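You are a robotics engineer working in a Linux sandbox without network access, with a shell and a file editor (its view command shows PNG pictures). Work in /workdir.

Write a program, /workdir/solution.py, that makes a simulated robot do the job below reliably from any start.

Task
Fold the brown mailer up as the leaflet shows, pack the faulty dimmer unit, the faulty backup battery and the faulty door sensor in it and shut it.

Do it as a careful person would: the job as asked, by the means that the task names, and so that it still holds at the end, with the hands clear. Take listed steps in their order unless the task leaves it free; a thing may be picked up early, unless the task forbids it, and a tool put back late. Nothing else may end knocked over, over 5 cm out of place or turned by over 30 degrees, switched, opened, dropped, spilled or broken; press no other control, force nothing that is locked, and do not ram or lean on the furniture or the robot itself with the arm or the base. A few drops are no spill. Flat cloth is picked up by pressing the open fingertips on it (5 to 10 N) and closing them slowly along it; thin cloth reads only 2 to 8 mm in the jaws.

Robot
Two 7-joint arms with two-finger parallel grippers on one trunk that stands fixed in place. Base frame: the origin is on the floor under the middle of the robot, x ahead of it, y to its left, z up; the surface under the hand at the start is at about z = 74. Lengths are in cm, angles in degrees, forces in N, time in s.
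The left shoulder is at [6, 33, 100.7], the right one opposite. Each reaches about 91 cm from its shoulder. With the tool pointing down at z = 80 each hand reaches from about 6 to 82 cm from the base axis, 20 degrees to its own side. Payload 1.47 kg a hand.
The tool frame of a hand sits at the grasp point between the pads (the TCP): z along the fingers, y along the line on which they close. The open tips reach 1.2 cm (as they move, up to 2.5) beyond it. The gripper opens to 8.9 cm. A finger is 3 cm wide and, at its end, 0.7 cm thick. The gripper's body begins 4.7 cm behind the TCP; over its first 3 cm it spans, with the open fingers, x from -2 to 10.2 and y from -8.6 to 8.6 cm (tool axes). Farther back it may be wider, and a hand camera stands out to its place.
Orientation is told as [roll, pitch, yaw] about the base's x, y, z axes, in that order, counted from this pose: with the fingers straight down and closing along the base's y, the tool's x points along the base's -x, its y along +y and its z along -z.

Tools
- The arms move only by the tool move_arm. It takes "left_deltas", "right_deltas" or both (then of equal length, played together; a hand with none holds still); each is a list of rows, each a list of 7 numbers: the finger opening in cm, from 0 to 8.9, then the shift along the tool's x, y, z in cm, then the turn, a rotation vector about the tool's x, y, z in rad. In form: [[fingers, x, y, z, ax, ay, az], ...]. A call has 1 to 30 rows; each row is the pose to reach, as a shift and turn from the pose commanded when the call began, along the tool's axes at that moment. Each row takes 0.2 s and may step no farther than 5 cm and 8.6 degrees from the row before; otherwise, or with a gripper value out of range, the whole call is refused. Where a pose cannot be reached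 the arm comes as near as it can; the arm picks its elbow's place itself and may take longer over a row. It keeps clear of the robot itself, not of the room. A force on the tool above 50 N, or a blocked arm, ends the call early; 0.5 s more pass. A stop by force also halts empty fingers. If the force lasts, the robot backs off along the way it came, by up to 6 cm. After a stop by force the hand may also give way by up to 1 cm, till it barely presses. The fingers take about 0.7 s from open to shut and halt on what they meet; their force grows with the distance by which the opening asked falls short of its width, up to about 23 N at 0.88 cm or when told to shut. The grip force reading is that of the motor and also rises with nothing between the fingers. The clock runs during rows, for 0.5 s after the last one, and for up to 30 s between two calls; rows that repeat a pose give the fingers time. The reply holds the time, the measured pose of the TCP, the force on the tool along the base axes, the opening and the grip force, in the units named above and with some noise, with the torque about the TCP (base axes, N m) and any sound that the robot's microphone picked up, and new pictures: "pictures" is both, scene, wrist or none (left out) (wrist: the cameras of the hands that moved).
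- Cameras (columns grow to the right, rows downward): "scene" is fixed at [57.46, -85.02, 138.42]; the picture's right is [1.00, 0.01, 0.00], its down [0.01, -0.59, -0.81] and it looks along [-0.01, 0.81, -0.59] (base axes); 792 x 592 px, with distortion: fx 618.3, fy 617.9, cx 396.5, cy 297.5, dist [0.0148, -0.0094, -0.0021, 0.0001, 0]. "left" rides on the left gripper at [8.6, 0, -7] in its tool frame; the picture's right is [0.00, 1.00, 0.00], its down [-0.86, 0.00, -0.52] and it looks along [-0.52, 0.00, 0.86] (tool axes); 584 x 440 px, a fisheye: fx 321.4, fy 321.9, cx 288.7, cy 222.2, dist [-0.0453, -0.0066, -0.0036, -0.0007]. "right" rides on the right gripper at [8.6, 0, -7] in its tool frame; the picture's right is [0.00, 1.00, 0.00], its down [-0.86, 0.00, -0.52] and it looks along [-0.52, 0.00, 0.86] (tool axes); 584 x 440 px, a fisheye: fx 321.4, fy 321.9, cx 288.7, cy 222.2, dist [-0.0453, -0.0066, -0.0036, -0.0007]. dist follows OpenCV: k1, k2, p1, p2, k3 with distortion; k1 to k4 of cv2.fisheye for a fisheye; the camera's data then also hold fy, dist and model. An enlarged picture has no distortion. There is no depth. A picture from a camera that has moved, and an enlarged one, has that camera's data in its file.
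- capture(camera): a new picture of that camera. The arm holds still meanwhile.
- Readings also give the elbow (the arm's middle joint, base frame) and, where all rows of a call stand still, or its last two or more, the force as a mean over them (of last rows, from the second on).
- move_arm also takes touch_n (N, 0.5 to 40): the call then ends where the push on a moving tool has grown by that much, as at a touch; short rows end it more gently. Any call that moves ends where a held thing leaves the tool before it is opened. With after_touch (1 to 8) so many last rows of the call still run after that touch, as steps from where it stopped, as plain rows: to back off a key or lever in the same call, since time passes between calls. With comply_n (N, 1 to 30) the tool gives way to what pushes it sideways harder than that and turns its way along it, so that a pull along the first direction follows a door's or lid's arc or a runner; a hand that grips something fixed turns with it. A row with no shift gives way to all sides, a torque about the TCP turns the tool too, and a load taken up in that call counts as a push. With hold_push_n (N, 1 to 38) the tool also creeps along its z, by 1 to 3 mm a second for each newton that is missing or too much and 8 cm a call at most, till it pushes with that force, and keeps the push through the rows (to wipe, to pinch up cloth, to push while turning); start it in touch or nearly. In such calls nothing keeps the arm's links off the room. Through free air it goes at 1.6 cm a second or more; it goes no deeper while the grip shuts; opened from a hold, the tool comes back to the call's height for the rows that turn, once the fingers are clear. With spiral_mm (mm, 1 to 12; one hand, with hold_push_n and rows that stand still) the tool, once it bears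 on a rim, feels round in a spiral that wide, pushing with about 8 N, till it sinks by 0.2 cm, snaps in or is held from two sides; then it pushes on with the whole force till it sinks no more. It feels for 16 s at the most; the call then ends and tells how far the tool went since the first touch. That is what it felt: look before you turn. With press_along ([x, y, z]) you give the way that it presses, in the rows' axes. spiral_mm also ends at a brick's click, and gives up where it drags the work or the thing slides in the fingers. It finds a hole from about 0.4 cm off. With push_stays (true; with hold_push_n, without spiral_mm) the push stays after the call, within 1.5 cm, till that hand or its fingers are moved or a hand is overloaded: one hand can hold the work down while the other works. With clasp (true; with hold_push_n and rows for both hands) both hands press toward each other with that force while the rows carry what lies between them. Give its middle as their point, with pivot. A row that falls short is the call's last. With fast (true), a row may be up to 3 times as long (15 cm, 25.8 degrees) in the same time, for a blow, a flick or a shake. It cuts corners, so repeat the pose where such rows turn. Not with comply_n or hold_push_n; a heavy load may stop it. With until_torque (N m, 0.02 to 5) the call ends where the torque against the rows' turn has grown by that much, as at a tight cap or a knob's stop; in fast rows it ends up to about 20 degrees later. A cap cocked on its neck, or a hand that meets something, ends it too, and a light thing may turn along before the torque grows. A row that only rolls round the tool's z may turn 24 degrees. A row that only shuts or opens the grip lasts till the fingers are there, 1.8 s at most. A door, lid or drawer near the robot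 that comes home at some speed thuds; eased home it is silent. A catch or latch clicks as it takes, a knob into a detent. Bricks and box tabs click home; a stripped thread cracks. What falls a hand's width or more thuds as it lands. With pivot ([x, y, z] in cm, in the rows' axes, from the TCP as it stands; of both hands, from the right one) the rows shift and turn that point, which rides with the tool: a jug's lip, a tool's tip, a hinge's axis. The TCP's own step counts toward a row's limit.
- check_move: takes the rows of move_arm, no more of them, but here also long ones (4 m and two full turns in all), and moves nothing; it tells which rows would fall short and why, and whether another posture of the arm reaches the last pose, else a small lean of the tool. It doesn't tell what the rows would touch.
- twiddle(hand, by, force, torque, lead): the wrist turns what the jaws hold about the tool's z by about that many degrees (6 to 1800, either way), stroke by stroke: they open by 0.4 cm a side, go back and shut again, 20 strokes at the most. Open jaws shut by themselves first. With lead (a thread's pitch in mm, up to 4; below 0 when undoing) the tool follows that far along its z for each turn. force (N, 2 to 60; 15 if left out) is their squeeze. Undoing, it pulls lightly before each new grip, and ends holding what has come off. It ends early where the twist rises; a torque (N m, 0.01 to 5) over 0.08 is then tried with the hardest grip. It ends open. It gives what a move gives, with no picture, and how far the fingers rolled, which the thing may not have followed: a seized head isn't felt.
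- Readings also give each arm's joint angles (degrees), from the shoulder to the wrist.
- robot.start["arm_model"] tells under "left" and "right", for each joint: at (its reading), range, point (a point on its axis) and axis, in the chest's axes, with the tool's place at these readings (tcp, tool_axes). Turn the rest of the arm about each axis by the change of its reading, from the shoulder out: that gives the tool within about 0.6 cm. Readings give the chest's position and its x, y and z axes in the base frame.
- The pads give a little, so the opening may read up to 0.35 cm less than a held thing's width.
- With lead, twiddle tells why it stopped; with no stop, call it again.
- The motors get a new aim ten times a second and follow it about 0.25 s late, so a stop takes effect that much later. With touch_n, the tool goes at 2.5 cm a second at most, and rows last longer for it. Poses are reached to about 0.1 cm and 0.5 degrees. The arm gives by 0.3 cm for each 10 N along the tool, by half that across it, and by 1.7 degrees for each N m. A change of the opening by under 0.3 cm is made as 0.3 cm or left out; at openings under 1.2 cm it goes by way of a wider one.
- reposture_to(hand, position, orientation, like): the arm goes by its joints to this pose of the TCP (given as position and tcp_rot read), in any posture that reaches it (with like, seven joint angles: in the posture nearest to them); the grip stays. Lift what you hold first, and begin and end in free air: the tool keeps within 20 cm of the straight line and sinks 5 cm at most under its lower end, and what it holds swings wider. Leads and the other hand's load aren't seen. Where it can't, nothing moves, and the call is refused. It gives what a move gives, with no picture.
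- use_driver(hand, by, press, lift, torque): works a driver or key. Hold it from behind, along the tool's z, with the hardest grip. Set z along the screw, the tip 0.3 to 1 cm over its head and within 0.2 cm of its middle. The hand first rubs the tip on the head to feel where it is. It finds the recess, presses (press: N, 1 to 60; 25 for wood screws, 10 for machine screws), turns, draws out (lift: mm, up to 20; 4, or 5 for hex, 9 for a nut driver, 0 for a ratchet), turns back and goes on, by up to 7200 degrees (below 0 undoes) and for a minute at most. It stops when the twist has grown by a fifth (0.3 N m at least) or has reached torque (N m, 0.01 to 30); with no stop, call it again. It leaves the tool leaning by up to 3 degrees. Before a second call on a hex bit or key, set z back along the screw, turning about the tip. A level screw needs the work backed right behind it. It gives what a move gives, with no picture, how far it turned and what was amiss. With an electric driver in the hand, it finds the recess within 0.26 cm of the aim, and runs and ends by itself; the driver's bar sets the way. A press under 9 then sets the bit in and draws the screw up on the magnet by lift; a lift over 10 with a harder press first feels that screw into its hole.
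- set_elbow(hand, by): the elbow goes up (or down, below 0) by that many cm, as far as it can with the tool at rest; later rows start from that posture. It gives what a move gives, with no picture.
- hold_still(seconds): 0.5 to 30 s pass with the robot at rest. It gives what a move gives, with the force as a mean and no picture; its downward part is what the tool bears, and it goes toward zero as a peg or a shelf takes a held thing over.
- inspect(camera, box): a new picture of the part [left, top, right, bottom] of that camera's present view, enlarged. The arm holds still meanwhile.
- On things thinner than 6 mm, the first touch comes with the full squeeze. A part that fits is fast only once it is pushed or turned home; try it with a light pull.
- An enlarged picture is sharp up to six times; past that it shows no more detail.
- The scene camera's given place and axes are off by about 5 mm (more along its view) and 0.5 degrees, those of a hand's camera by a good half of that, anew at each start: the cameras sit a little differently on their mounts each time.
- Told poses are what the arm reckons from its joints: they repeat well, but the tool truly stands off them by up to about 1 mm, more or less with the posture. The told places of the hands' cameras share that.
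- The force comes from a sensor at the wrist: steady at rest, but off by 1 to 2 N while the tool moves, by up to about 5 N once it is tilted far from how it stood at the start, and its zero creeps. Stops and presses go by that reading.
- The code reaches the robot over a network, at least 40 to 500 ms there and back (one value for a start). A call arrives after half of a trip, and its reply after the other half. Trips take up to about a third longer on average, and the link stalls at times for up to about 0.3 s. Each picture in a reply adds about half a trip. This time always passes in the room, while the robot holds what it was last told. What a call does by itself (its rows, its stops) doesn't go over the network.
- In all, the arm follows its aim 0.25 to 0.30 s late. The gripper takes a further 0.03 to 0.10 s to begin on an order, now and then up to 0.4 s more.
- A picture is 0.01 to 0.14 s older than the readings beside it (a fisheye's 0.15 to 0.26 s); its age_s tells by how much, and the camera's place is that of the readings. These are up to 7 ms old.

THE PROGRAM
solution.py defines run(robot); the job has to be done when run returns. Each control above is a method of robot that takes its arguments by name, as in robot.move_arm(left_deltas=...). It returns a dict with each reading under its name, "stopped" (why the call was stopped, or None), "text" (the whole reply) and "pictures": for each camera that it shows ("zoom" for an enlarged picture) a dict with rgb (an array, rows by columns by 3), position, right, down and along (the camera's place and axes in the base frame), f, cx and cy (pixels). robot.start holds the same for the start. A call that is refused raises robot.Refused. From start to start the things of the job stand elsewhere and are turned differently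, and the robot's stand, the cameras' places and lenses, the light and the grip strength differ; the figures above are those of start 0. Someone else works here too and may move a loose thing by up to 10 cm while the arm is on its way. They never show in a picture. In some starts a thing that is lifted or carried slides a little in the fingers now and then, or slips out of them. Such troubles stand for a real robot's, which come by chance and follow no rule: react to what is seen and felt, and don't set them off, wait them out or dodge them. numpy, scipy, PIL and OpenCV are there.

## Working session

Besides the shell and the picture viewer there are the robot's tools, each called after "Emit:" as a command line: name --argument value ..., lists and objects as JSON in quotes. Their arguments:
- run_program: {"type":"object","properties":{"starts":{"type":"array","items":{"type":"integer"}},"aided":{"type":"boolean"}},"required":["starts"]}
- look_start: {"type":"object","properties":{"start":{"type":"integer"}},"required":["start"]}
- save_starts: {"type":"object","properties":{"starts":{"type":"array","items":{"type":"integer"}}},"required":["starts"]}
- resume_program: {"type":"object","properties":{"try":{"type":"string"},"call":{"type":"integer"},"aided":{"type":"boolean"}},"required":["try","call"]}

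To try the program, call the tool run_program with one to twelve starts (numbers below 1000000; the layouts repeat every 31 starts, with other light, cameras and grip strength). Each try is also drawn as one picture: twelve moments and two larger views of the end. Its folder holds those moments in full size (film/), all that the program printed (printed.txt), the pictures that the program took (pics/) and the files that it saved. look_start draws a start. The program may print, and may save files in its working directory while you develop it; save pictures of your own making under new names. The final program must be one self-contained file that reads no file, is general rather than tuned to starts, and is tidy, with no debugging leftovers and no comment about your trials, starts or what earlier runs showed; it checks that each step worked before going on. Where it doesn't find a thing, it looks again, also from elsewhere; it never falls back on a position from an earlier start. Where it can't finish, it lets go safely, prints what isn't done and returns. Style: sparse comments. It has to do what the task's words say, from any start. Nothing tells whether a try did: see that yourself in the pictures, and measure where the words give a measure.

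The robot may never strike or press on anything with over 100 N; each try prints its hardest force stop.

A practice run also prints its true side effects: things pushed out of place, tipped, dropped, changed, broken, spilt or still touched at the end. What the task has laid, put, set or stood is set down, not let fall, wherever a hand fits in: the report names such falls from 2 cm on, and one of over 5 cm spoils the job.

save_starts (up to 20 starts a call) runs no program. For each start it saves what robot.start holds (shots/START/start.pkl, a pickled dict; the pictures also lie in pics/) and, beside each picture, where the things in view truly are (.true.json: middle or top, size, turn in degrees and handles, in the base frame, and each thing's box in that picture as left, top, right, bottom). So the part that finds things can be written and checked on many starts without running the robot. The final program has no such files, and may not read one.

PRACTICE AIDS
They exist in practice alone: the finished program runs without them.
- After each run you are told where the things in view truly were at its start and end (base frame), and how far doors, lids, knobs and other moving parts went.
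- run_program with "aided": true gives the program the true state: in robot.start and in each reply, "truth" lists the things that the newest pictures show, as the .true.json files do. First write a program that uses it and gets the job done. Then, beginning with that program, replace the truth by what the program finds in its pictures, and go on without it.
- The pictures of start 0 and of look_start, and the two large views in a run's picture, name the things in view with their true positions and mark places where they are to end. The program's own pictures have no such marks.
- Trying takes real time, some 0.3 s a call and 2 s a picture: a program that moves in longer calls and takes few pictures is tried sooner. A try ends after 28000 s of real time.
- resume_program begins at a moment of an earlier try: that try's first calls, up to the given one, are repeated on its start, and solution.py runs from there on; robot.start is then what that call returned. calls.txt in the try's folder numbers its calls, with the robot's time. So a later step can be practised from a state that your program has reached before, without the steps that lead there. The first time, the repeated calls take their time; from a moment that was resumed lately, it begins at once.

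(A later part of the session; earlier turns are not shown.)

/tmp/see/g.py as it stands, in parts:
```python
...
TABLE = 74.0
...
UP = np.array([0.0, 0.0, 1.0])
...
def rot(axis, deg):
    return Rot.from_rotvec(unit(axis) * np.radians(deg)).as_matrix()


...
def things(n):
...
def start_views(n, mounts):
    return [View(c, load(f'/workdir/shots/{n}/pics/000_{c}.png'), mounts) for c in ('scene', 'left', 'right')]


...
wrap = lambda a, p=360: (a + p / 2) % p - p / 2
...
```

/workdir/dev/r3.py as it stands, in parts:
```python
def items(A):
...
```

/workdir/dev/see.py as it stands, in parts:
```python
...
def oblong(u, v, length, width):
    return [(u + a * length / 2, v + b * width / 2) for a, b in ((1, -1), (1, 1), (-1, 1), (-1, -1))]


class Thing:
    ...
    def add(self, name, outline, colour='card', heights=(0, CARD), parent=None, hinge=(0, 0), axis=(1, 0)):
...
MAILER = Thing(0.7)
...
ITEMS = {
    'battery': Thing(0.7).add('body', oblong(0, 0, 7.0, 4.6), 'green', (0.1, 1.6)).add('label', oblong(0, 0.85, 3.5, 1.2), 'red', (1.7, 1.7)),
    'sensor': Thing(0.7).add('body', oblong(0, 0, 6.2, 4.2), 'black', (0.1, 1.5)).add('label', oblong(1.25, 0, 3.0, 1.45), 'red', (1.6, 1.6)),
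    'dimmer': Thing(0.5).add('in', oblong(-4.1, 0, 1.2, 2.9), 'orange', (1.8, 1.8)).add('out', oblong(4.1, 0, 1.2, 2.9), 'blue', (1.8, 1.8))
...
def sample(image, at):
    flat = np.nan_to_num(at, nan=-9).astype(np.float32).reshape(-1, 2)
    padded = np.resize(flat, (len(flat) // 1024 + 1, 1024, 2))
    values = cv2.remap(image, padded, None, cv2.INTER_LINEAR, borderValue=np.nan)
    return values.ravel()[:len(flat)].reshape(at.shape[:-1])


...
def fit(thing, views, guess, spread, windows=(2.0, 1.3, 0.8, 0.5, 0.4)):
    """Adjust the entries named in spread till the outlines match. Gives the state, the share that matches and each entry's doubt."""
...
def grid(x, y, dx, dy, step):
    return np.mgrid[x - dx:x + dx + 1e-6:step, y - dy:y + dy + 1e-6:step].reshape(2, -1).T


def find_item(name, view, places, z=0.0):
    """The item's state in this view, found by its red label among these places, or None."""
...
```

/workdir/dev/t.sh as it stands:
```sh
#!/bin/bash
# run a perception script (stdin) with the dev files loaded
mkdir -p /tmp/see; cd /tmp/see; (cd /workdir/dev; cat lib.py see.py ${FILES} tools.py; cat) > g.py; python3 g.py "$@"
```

View /workdir/v/a.png

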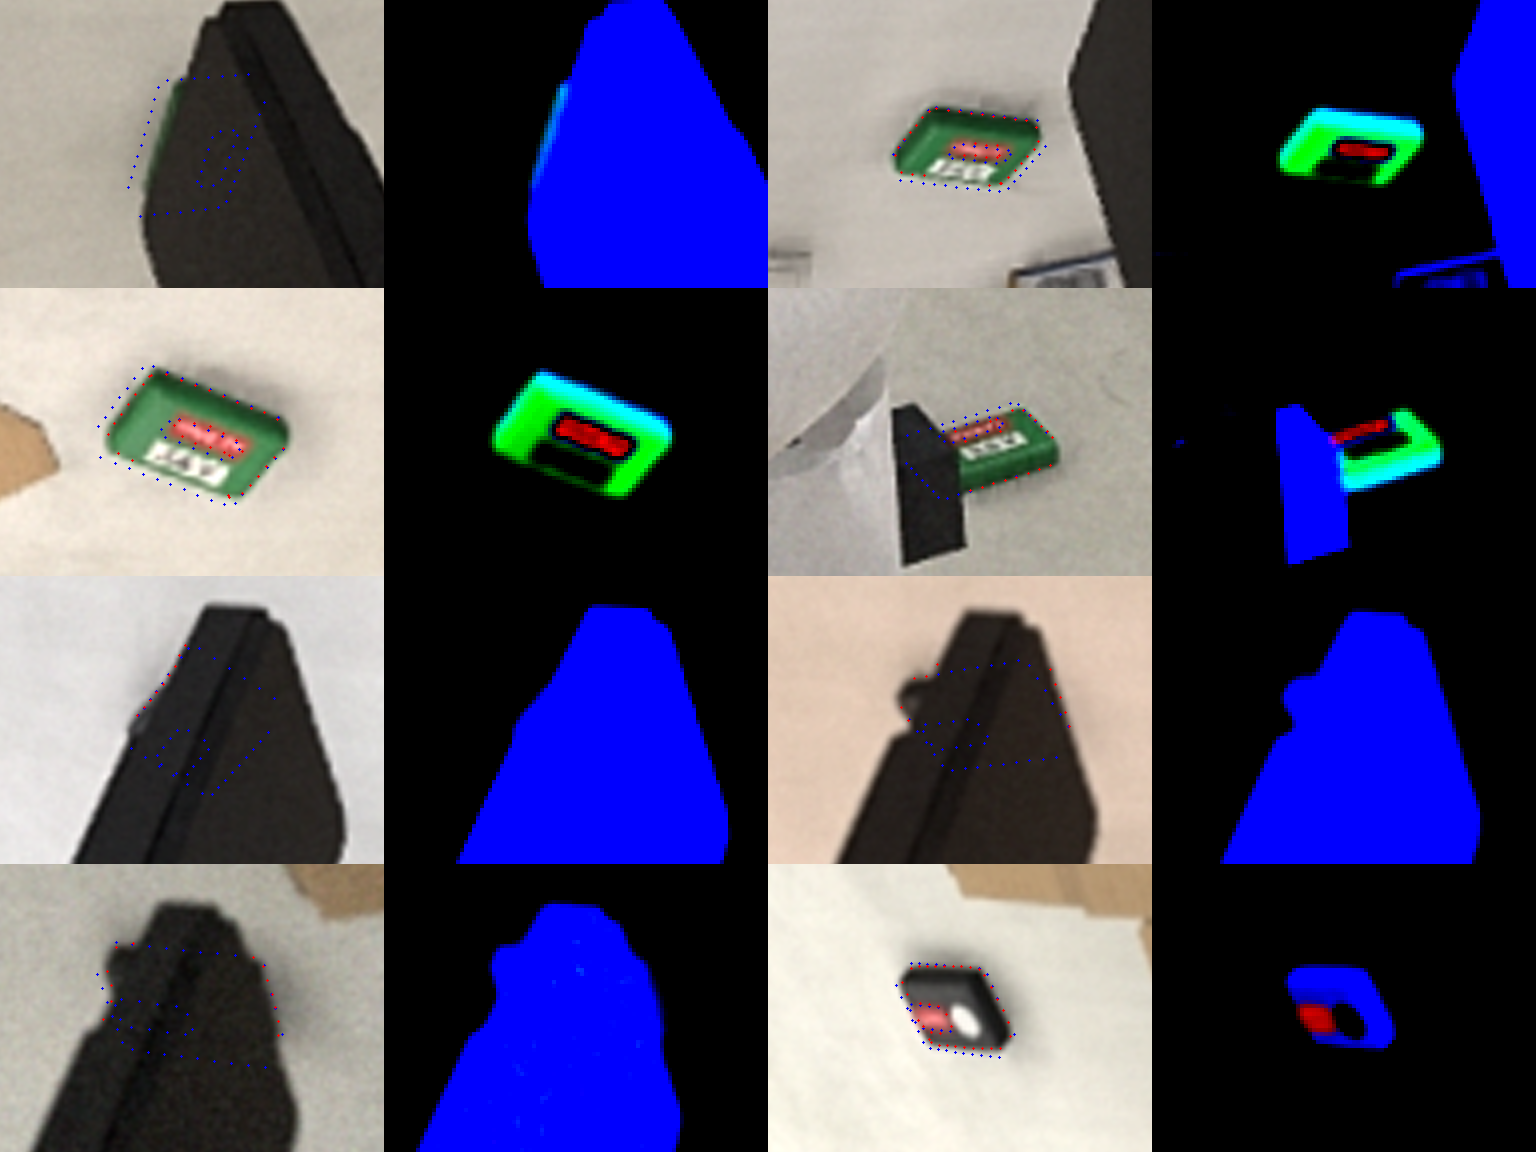

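```bash
cd /workdir; python3 - <<'EOF'
p='dev/see.py'; s=open(p).read()
s=s.replace("oblong(0, 0, 7.0, 4.6), 'green', (0.1, 1.6)).add('label', oblong(0, 0.85, 3.5, 1.2)","oblong(0, 0, 6.9, 4.5), 'green', (0.3, 1.4)).add('label', oblong(0, 0.75, 3.5, 1.2)")
s=s.replace("oblong(0, 0, 6.2, 4.2), 'black', (0.1, 1.5)).add('label', oblong(1.25, 0, 3.0, 1.45)","oblong(0, 0, 6.1, 4.1), 'black', (0.2, 1.4)).add('label', oblong(1.25, 0, 3.0, 1.5)")
s+='''

def table_edge(views):
    """The near edge as x = a + b * y, from where the light top gives way to the darker floor."""
    xs, ys, found = np.arange(30, 60, 0.1), np.arange(-50, 51, 1.5), []
    for view in views:
        pixels = view.pixels(np.stack(np.broadcast_arrays(xs, ys[:, None], TABLE), -1))
        light, card = sample(view.light, pixels), sample(view.maps[0], pixels)
        for y, row, brown in zip(ys, light, card):
            spans = np.lib.stride_tricks.sliding_window_view(np.where(brown < 0.5, row, np.nan), 41)
            floor, top = np.median(spans[:, :15], axis=1), np.median(spans[:, 21:], axis=1)
            rise = np.nan_to_num((spans[:, 21:24].mean(1) - spans[:, 17:20].mean(1)) * (floor > 0.25) * (floor < 0.88 * top) * (top > 0.7))
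            if rise.max() > 0.08:
                found.append((y, xs[20 + rise.argmax()]))
    if len(found) < 12:
        return None
    y, x = np.array(found).T
    lines = [(a, b) for a in np.arange(30, 60, 0.2) for b in np.arange(-0.1, 0.101, 0.005)]
    a, b = max(lines, key=lambda k: (np.abs(k[0] + k[1] * y - x) < 0.35).sum())
    near = np.abs(a + b * y - x) < 0.5
    return np.polyfit(y[near], x[near], 1)[::-1] if near.sum() >= 12 and np.ptp(y[near]) > 30 else None
'''
open(p,'w').write(s)
EOF
dev/t.sh <<'EOF'
FULL={'dimmer':'faulty dimmer unit','battery':'faulty backup battery','sensor':'faulty door sensor'}
E={k:[] for k in FULL}; acc={k:{} for k in FULL}; out=[]
for n in list(range(0,40))+[44,75,106,137,168,199,230,261,292]:
    M={}; V=start_views(n,M); T=things(n); b=T['brown mailer']
    s=dict(x=b['centre'][0],y=b['centre'][1],yaw=b['yaw'])
    sp=dict(x=.05,y=.05,yaw=.3); sp.update({(c,k):(0.8 if c=='scene' else 0.35) if k<3 else (0.5 if c=='scene' else 0.35) for c in('scene','left','right') for k in range(6)})
    s3,_,_=fit(MAILER,V,s,sp); M.update({k:v for k,v in s3.items() if isinstance(k,tuple)})
    f=lambda e:'--' if e is None else f'{e[0]:.1f}/{e[1]*57.3:+.1f}'
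    line=f'{n} '+' '.join(f(table_edge(v)) for v in (V[:1],V[1:2],V[2:],V[1:]))
    for k in FULL:
        t=T[FULL[k]]; line+=' |'
        for v in V:
            r=find_item(k,v,grid(65,5,30,60,0.5))
            if r is None: line+='-'; continue
            e=np.r_[(rot(UP,t['yaw']).T@[r['x']-t['centre'][0],r['y']-t['centre'][1],0])[:2],wrap(r['yaw']-t['yaw'],180)]
            bad=np.abs(e[:2]).max()>0.8 or abs(e[2])>6
            line+=f"{int(r['share']*9.9)}"+(f'!{e}' if bad else '')
            if not bad and v.name!='scene': E[k].append(e)
    print(line)
for k in E: print(k,len(E[k]),np.mean(E[k],0),np.std(E[k],0))
EOF
```

```text
0 40.1/-0.1 40.0/-0.3 39.8/-0.2 39.9/-0.2 |797 |5-- |979
1 39.9/+0.1 -- 39.9/+0.0 39.9/+0.0 |-99 |-98 |9--
2 40.1/-0.2 -- 40.0/-0.2 40.0/-0.1 |78- |78- |---
3 39.8/-0.8 40.1/-0.4 39.9/-0.3 40.0/-0.2 |795 |795 |9-9
4 39.6/-0.9 39.9/-0.1 39.9/-0.0 39.9/-0.1 |798 |695 |9-9
5 40.0/+0.3 39.9/+0.1 39.9/-0.0 39.9/+0.1 |97- |76- |56![ 0.03 -0.08  6.53]8
6 39.9/-0.2 39.9/-0.2 39.7/-0.6 39.8/-0.2 |99- |986 |--9
7 50.2/+0.1 -- 50.1/+0.3 50.0/+0.1 |9-- |9-7 |9-9
8 40.1/-0.2 40.1/-0.3 39.9/-0.4 40.0/-0.2 |797 |786 |9-9
9 40.1/-0.0 40.1/+0.1 40.1/-0.1 40.1/+0.0 |99- |978 |879
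10 40.1/-0.2 39.8/+0.1 40.1/-0.1 40.1/-0.1 |889 |785 |989
11 40.0/+0.1 39.9/-0.1 39.9/-0.1 39.9/-0.1 |99- |896 |97-
12 45.1/-0.0 45.1/-0.2 45.1/-0.2 45.1/-0.2 |797 |987 |959
13 45.1/-0.2 45.1/-0.2 45.0/-0.2 45.0/-0.2 |998 |986 |987
14 40.1/-0.2 39.6/+0.7 40.0/-0.3 40.0/-0.3 |99- |665 |-89
15 40.0/+0.1 39.9/-0.0 -- 39.9/-0.0 |99- |99- |9-9
16 40.0/-0.1 40.0/-0.4 40.0/-0.1 40.0/-0.1 |997 |987 |889
17 40.0/+0.0 39.6/+0.8 40.1/-0.2 40.1/-0.2 |89- |589 |989
18 44.8/+0.2 45.1/+0.0 45.0/-0.1 45.1/-0.0 |995 |977 |889
19 40.0/+0.2 40.0/+0.1 40.1/-0.0 40.0/-0.0 |68- |785 |968
20 40.1/-0.2 39.9/-0.2 39.9/-0.1 39.9/-0.1 |97- |988 |969
21 40.0/+0.0 39.9/-0.1 40.0/-0.1 39.9/-0.1 |-97 |787 |979
22 40.1/+0.1 39.8/+0.1 40.0/-0.0 39.9/+0.0 |998 |896 |966
23 39.9/-0.2 40.0/-0.2 39.9/-0.2 39.9/-0.2 |-95 |87- |9-9
24 40.1/+0.3 40.0/+0.1 40.0/+0.1 40.0/+0.1 |-9- |788 |989
25 40.0/-0.0 40.5/-0.3 40.1/+0.1 40.2/+0.1 |9-- |956 |9-9
26 40.0/+0.1 40.0/-0.0 39.9/+0.0 40.0/+0.0 |99- |997 |899
27 39.9/-0.2 39.9/-0.2 39.9/-0.2 39.9/-0.2 |89- |787 |77-
28 40.1/-0.4 39.9/-0.1 40.0/+0.1 39.9/-0.0 |99- |976 |979
29 40.0/+0.2 40.0/-0.1 39.9/-0.1 40.0/-0.0 |999 |985 |869
30 40.3/+0.5 39.9/+0.1 40.0/+0.1 40.0/+0.1 |988 |977 |979
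31 40.1/+0.1 39.9/-0.2 39.9/-0.3 39.9/-0.2 |797 |5-- |9-9
32 39.9/-0.1 39.9/-0.0 39.9/-0.2 39.9/-0.1 |999 |997 |985
33 39.8/+0.4 40.1/-0.1 40.0/-0.2 40.1/-0.2 |88- |87- |-6![-0.16 -0.01  6.89]7
34 40.1/+0.0 39.9/+0.1 40.0/-0.1 40.0/-0.1 |995 |976 |559
35 40.0/-0.1 39.9/+0.1 39.9/-0.2 39.9/+0.0 |997 |98- |679
36 40.1/+0.0 40.0/+0.1 39.9/-0.0 40.0/+0.0 |988 |976 |669
37 40.0/-0.1 39.9/-0.1 39.9/-0.3 39.9/-0.2 |-9- |787 |969
38 50.2/+0.2 -- 50.2/+0.2 50.1/+0.1 |--5 |767 |9-9
39 38.1/-3.0 40.1/-0.2 40.0/-0.2 40.0/-0.1 |999 |968 |969
44 45.1/-0.1 45.1/-0.1 45.1/-0.1 45.1/-0.1 |996 |975 |889
75 45.1/-0.2 45.1/-0.4 45.1/-0.2 45.1/-0.3 |996 |97- |879
106 45.1/-0.1 45.1/-0.1 45.0/-0.2 45.1/-0.1 |996 |98- |989
137 45.1/-0.3 45.1/-0.3 45.0/-0.1 45.0/-0.3 |998 |986 |889
168 44.6/+0.7 45.1/-0.1 45.0/-0.1 45.0/-0.1 |998 |976 |-89
199 44.5/-1.3 45.0/-0.3 45.1/-0.2 45.0/-0.2 |997 |685 |979
230 45.1/-0.1 44.6/+0.5 45.0/-0.1 45.0/-0.1 |998 |876 |979
261 45.1/-0.0 -- 44.9/-0.1 45.1/-0.0 |997 |895 |9-9
292 45.1/-0.2 45.1/-0.1 45.1/-0.1 45.1/-0.1 |996 |865 |979
dimmer 77 [-0.02  0.04 -0.13] [0.13 0.13 0.67]
battery 85 [ 0.04  0.04 -0.05] [0.17 0.2  1.02]
sensor 79 [-0.01  0.03  0.19] [0.08 0.11 1.82]
```

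```bash
cd /workdir; ls; ls dev; wc -l dev/*.py
```

```text
dev
pics
runs
shots
solution.py
start0
v
build.sh
cam.py
chk.py
crop.py
dbg.py
dry.sh
e1.py
e2.py
e3.py
e4.py
e5.py
e6.py
f1.py
f2.py
g.sh
geo.py
lg.sh
lib.py
lib0.py
model.py
mont.py
orth.py
r1.py
r2.py
r3.py
r4.py
r5.py
r6.py
see.py
t.sh
tools.py
   25 dev/cam.py
  143 dev/chk.py
   13 dev/crop.py
   92 dev/dbg.py
   25 dev/e1.py
   19 dev/e2.py
   38 dev/e3.py
   27 dev/e4.py
   34 dev/e5.py
   50 dev/e6.py
  151 dev/f1.py
  103 dev/f2.py
  123 dev/geo.py
  178 dev/lib.py
  191 dev/lib0.py
   38 dev/model.py
   12 dev/mont.py
   17 dev/orth.py
   23 dev/r1.py
   50 dev/r2.py
   36 dev/r3.py
   21 dev/r4.py
   17 dev/r5.py
   65 dev/r6.py
  267 dev/see.py
   51 dev/tools.py
 1809 total
```

```bash
cd /workdir; cat dev/lib.py dev/dbg.py dev/build.sh dev/lg.sh
```

```text
import re
import warnings

import numpy as np
import cv2
from scipy.spatial.transform import Rotation as Rot

warnings.filterwarnings('ignore', 'Gimbal lock')

TABLE = 74.0
CARD = 0.3
UP = np.array([0.0, 0.0, 1.0])
DOWN = np.diag([-1.0, 1.0, -1.0])
HANDS = ('left', 'right')
SIDE = {'left': -1, 'right': 1}
OTHER = {'left': 'right', 'right': 'left'}


class Failed(Exception):
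    pass


def unit(v):
    v = np.asarray(v, float)
    return v / np.linalg.norm(v)


def cs(deg):
    return np.cos(np.radians(deg)), np.sin(np.radians(deg))


def rot(axis, deg):
    return Rot.from_rotvec(unit(axis) * np.radians(deg)).as_matrix()


def rpy(r, p, y):
    return Rot.from_euler('xyz', [r, p, y], degrees=True).as_matrix() @ DOWN


def orient(z, x):
    z = unit(z)
    x = unit(np.asarray(x, float) - z * np.dot(x, z))
    return np.column_stack([x, np.cross(z, x), z])


class Pose:
    def __init__(self, p, R, w):
        self.p, self.R, self.w = np.array(p, float), np.array(R, float), float(w)

    def moved(self, d):
        return Pose(self.p + d, self.R, self.w)

    def up(self, d):
        return self.moved(UP * d)

    def back(self, d):
        return self.moved(-self.R[:, 2] * d)

    def width(self, w):
        return Pose(self.p, self.R, w)

    def turned(self, about, axis, deg):
        Q = rot(axis, deg)
        return Pose(about + Q @ (self.p - about), Q @ self.R, self.w)


def tip_length(w):
    return np.sqrt(5.5 ** 2 - (w / 2 - 0.9) ** 2) - 2.98


def tip_pose(X, R, w=0.0, x=0.0, y=0.0):
    """The pose that puts the point (x, y) of the fingertips' plane at X."""
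    return Pose(np.asarray(X, float) - R @ [x, y, tip_length(w)], R, w)


def touching(X, R, n, w=0.0):
    """The pose that puts the fingertips' foremost point along n at X."""
    t = np.clip(8 * R.T @ n, -1, 1)
    return tip_pose(X, R, w, 1.5 * t[0], (w / 2 + 0.68) * t[1])


def blend(a, b, t):
    v = Rot.from_matrix(b.R @ a.R.T).as_rotvec()
    return Pose(a.p + (b.p - a.p) * t, Rot.from_rotvec(v * t).as_matrix() @ a.R, b.w)


class Arms:
    def __init__(self, robot):
        self.robot, self.last = robot, robot.start
        self.cmd = {h: self.measured(h) for h in HANDS}

    def measured(self, h):
        return Pose(self.last[h + '_position'], rpy(*self.last[h + '_tcp_rot']), min(8.9, self.last[h + '_width']))

    def force(self, h):
        return np.array(self.last[h + '_force'])

    def go(self, paths, cm=4.0, deg=8.0, carrying=False, again=3, **options):
        """Move through absolute waypoints, given for one hand or for both."""
        paths = {h: [p] if isinstance(p, Pose) else list(p) for h, p in paths.items()}
        rows, at = {h: [] for h in paths}, dict(self.cmd)
        for i in range(max(map(len, paths.values()))):
            to = {h: p[min(i, len(p) - 1)] for h, p in paths.items()}
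            need = max(max(np.linalg.norm(to[h].p - at[h].p) / cm,
                           np.degrees(Rot.from_matrix(to[h].R @ at[h].R.T).magnitude()) / deg) for h in paths)
            k = max(1, int(np.ceil(need - 0.02)))
            for h in paths:
                rows[h] += [blend(at[h], to[h], (j + 1) / k) for j in range(k)]
            at = to
        while any(rows.values()):
            deltas = {}
            for h in paths:
                c = self.cmd[h]
                deltas[h + '_deltas'] = [[float(np.clip(q.w, 0, 8.9)), *(c.R.T @ (q.p - c.p)).tolist(),
                                          *Rot.from_matrix(c.R.T @ q.R).as_rotvec().tolist()] for q in rows[h][:30]]
            self.last = self.robot.move_arm(**deltas, **options)
            stop = self.last['stopped'] or ''
            row = re.search(r'row (\d+)', stop)
            done = int(row.group(1)) if row else 30
            for h in paths:
                self.cmd[h], rows[h] = rows[h][:done][-1], rows[h][done - bool(stop):]
                if stop or 'hold_push_n' in options:
                    self.settle(h)
            if 'left the tool' in stop and not carrying and again:
                return self.go(rows, cm, deg, again=again - 1, **options)
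            if stop:
                break
        return self.last

    def wait(self, seconds):
        self.last = self.robot.hold_still(seconds=seconds)

    def settle(self, *hands):
        for h in hands:
            self.cmd[h] = self.measured(h).width(self.cmd[h].w)

    def posture(self, h, pose):
        """Go through free air to a pose, with the elbow up and the wrist unwound."""
        swing = Rot.align_vectors([-UP], [pose.R[:, 2]])[0]
        x = swing.apply(pose.R[:, 0])
        spin = (-SIDE[h] * np.degrees(np.arctan2(-x[1], -x[0])) + 30) % 360 - 30
        turn = np.degrees(np.arctan2(33 + SIDE[h] * pose.p[1], pose.p[0] - 6))
        out = np.clip(60 - turn - spin, 0, 55)
        like = [turn - out, 10 + 0.6 * out, 1.2 * out, 120, -0.7 * out, 55, np.clip(turn + spin - 180, -150, 160)]
        angles = Rot.from_matrix(pose.R @ DOWN).as_euler('xyz', degrees=True)
        self.last = self.robot.reposture_to(hand=h, position=pose.p.tolist(), orientation=angles.tolist(), like=np.array(like).tolist())
        self.settle(h)

    def enter(self, h, pose):
        """Reach a pose by way of the hand's own side, where it has room to turn."""
        at = self.cmd[h]
        side = np.array([50.0, -29.0 * SIDE[h], TABLE + 24])
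        if np.linalg.norm(at.p - side) > 3:
            self.go({h: [Pose([at.p[0], side[1], max(at.p[2], TABLE + 12)], at.R, at.w), Pose(side, at.R, pose.w)]}, cm=4.8)
        self.posture(h, Pose(side, pose.R, pose.w))
        self.go({h: [Pose([pose.p[0], side[1], max(pose.p[2], TABLE + 12)], pose.R, pose.w), pose]}, cm=4.8)

    def press(self, h, pose, newtons):
        """Bear down on the card with about that force; pose is the touching pose."""
        self.go({h: [pose.up(1.0), pose.up(0.3), pose, pose.up(-0.3), pose.up(-0.3)]}, cm=2.5)
        for _ in range(6):
            missing = newtons - self.force(h)[2]
            if missing < 2.5:
                return
            self.go({h: [self.cmd[h].up(-missing / 30)] * 2})


class Frame:
    def __init__(self, x, y, yaw):
        self.o, self.R, self.yaw = np.array([x, y, TABLE]), rot(UP, yaw), yaw
        self.U, self.V = self.R[:, 0], self.R[:, 1]

    def at(self, u, v, z):
        return self.o + self.R @ [u, v, z]

    def hand(self, lean_u, lean_v, camera):
        """Orientation whose wrist leans toward +u and +v by these angles, with the camera toward that side."""
        return self.R @ orient(-unit([np.tan(np.radians(lean_u)), np.tan(np.radians(lean_v)), 1]), camera)

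import os
DX = float(os.environ.get('DX', 0))
JOINTS = bool(os.environ.get("J"))
LOG = open('log.txt', 'w')


def to_rpy(R):
    import warnings
    with warnings.catch_warnings():
        warnings.simplefilter('ignore')
        return Rot.from_matrix(R @ DOWN).as_euler('xyz', degrees=True)


def note(*a):
    print(*a, file=LOG); LOG.flush()


def show(A, tag='', hands=HANDS):
    r = A.last
    s = f"{tag} t={r['time_s']}"
    for h in ([hands] if isinstance(hands, str) else hands):
        m = A.measured(h)
        e = m.p - A.cmd[h].p
        ea = np.degrees(Rot.from_matrix(m.R @ A.cmd[h].R.T).magnitude())
        s += f" | {h[0].upper()}" + (f" e{np.linalg.norm(e):.1f} {ea:.0f}d" if np.linalg.norm(e) > 0.25 or ea > 1.2 else '')
        s += (' F' + ','.join(f'{a:.0f}' for a in r[h + '_force']) if np.abs(r[h + '_force']).max() > 2.5 else '') + f" w{r[h+'_width']:.2f}"
        if JOINTS:
            s += ' q' + ','.join(f'{a:.0f}' for a in r[h + '_joint angles'])
    if r['stopped']:
        s += ' STOP ' + (str(r['stopped'])[10:20] if 'as much as was asked' in r['stopped'] else str(r['stopped'])[:150])
    note(f'[{getattr(A.robot, "n", 0)}]', s)


SHORT = {'left': 'L', 'right': 'R', 'front': 'F', 'back': 'B', 'wall': 'w', 'ear': 'e', 'outer': 'o', 'inner': 'i', 'top': 't', 'lid': 'lid', 'wing': 'W', 'tuck': 'tuck', 'flap': ''}
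SEEN = {}


def truth(A, tag='', cam='scene', r=None, full=False):
    r = r or A.robot.capture(camera=cam)
    out, s = {}, ''
    for t in r.get('truth') or []:
        n = t['name']
        if n == 'brown mailer':
            s = f"box {t['centre']} {t['yaw']:.0f}" + (f" tilt {t['tilt']}" if t['tilt'] else '')
            out['box'] = t
        elif 'now' in t:
            out[''.join(SHORT[w] for w in n.split()[2:])] = t['now']
        elif 'centre' in t:
            out[n] = t
    ch = {k: v for k, v in out.items() if isinstance(v, float) and (abs(v) > 1.4 if full else abs(v - SEEN.get(k, 0)) > 0.9)}
    SEEN.update(ch)
    if 'Bw' not in out:
        s += ' (Bw?)'
    note('   T', tag, s, ' '.join(f'{k}={v:.0f}' for k, v in sorted(ch.items())))
    return out


def true_frame(A, F=None, tag='', cam='scene'):
    t = truth(A, tag, cam).get('box')
    if t is None:
        return F or Frame(52.3 + DX, 3.9, -90.4)
    return Frame(t['centre'][0], t['centre'][1], t['yaw'])


def zoom_at(A, X, r=12):
    p = A.robot.start['pictures'].get('scene') or A.robot.capture(camera='scene')['pictures'].get('scene')
    d = np.array(X) - p['position']
    z = d @ p['along']
    u, v = p['cx'] + p['f'] * (d @ p['right']) / z, p['cy'] + p['f'] * (d @ p['down']) / z
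    k = p['f'] * r / z
    return A.robot.inspect(camera='scene', box=[int(max(0, u - k * 1.33)), int(max(0, v - k)), int(min(792, u + k * 1.33)), int(min(592, v + k))])


class Spy:
    def __init__(self, robot):
        self.robot, self.start, self.Refused, self.n = robot, robot.start, robot.Refused, 0

    def __getattr__(self, k):
        def call(**kw):
            r = getattr(self.robot, k)(**kw)
            self.n += 1
            if k not in ('capture', 'inspect'):
                for l in r['text'].split('\n'):
                    if l and not l.startswith(('left_', 'right_', 'time_s', 'chest', 'left joints', 'right joints', 'picture')) and 'as much as was asked' not in l:
                        note('     #', self.n, k, l[:110])
            return r
        return call


def LIVE(A):
    return 'Dry' not in globals()
#!/bin/bash
cd /workdir/dev; cat "$@" > ../solution.py
#!/bin/bash
d=$(ls -d /workdir/runs/*/ | sort | tail -1); echo $d; cut -c1-${1:-200} $d/log.txt; tail -5 $d/printed.txt | cut -c1-300
```

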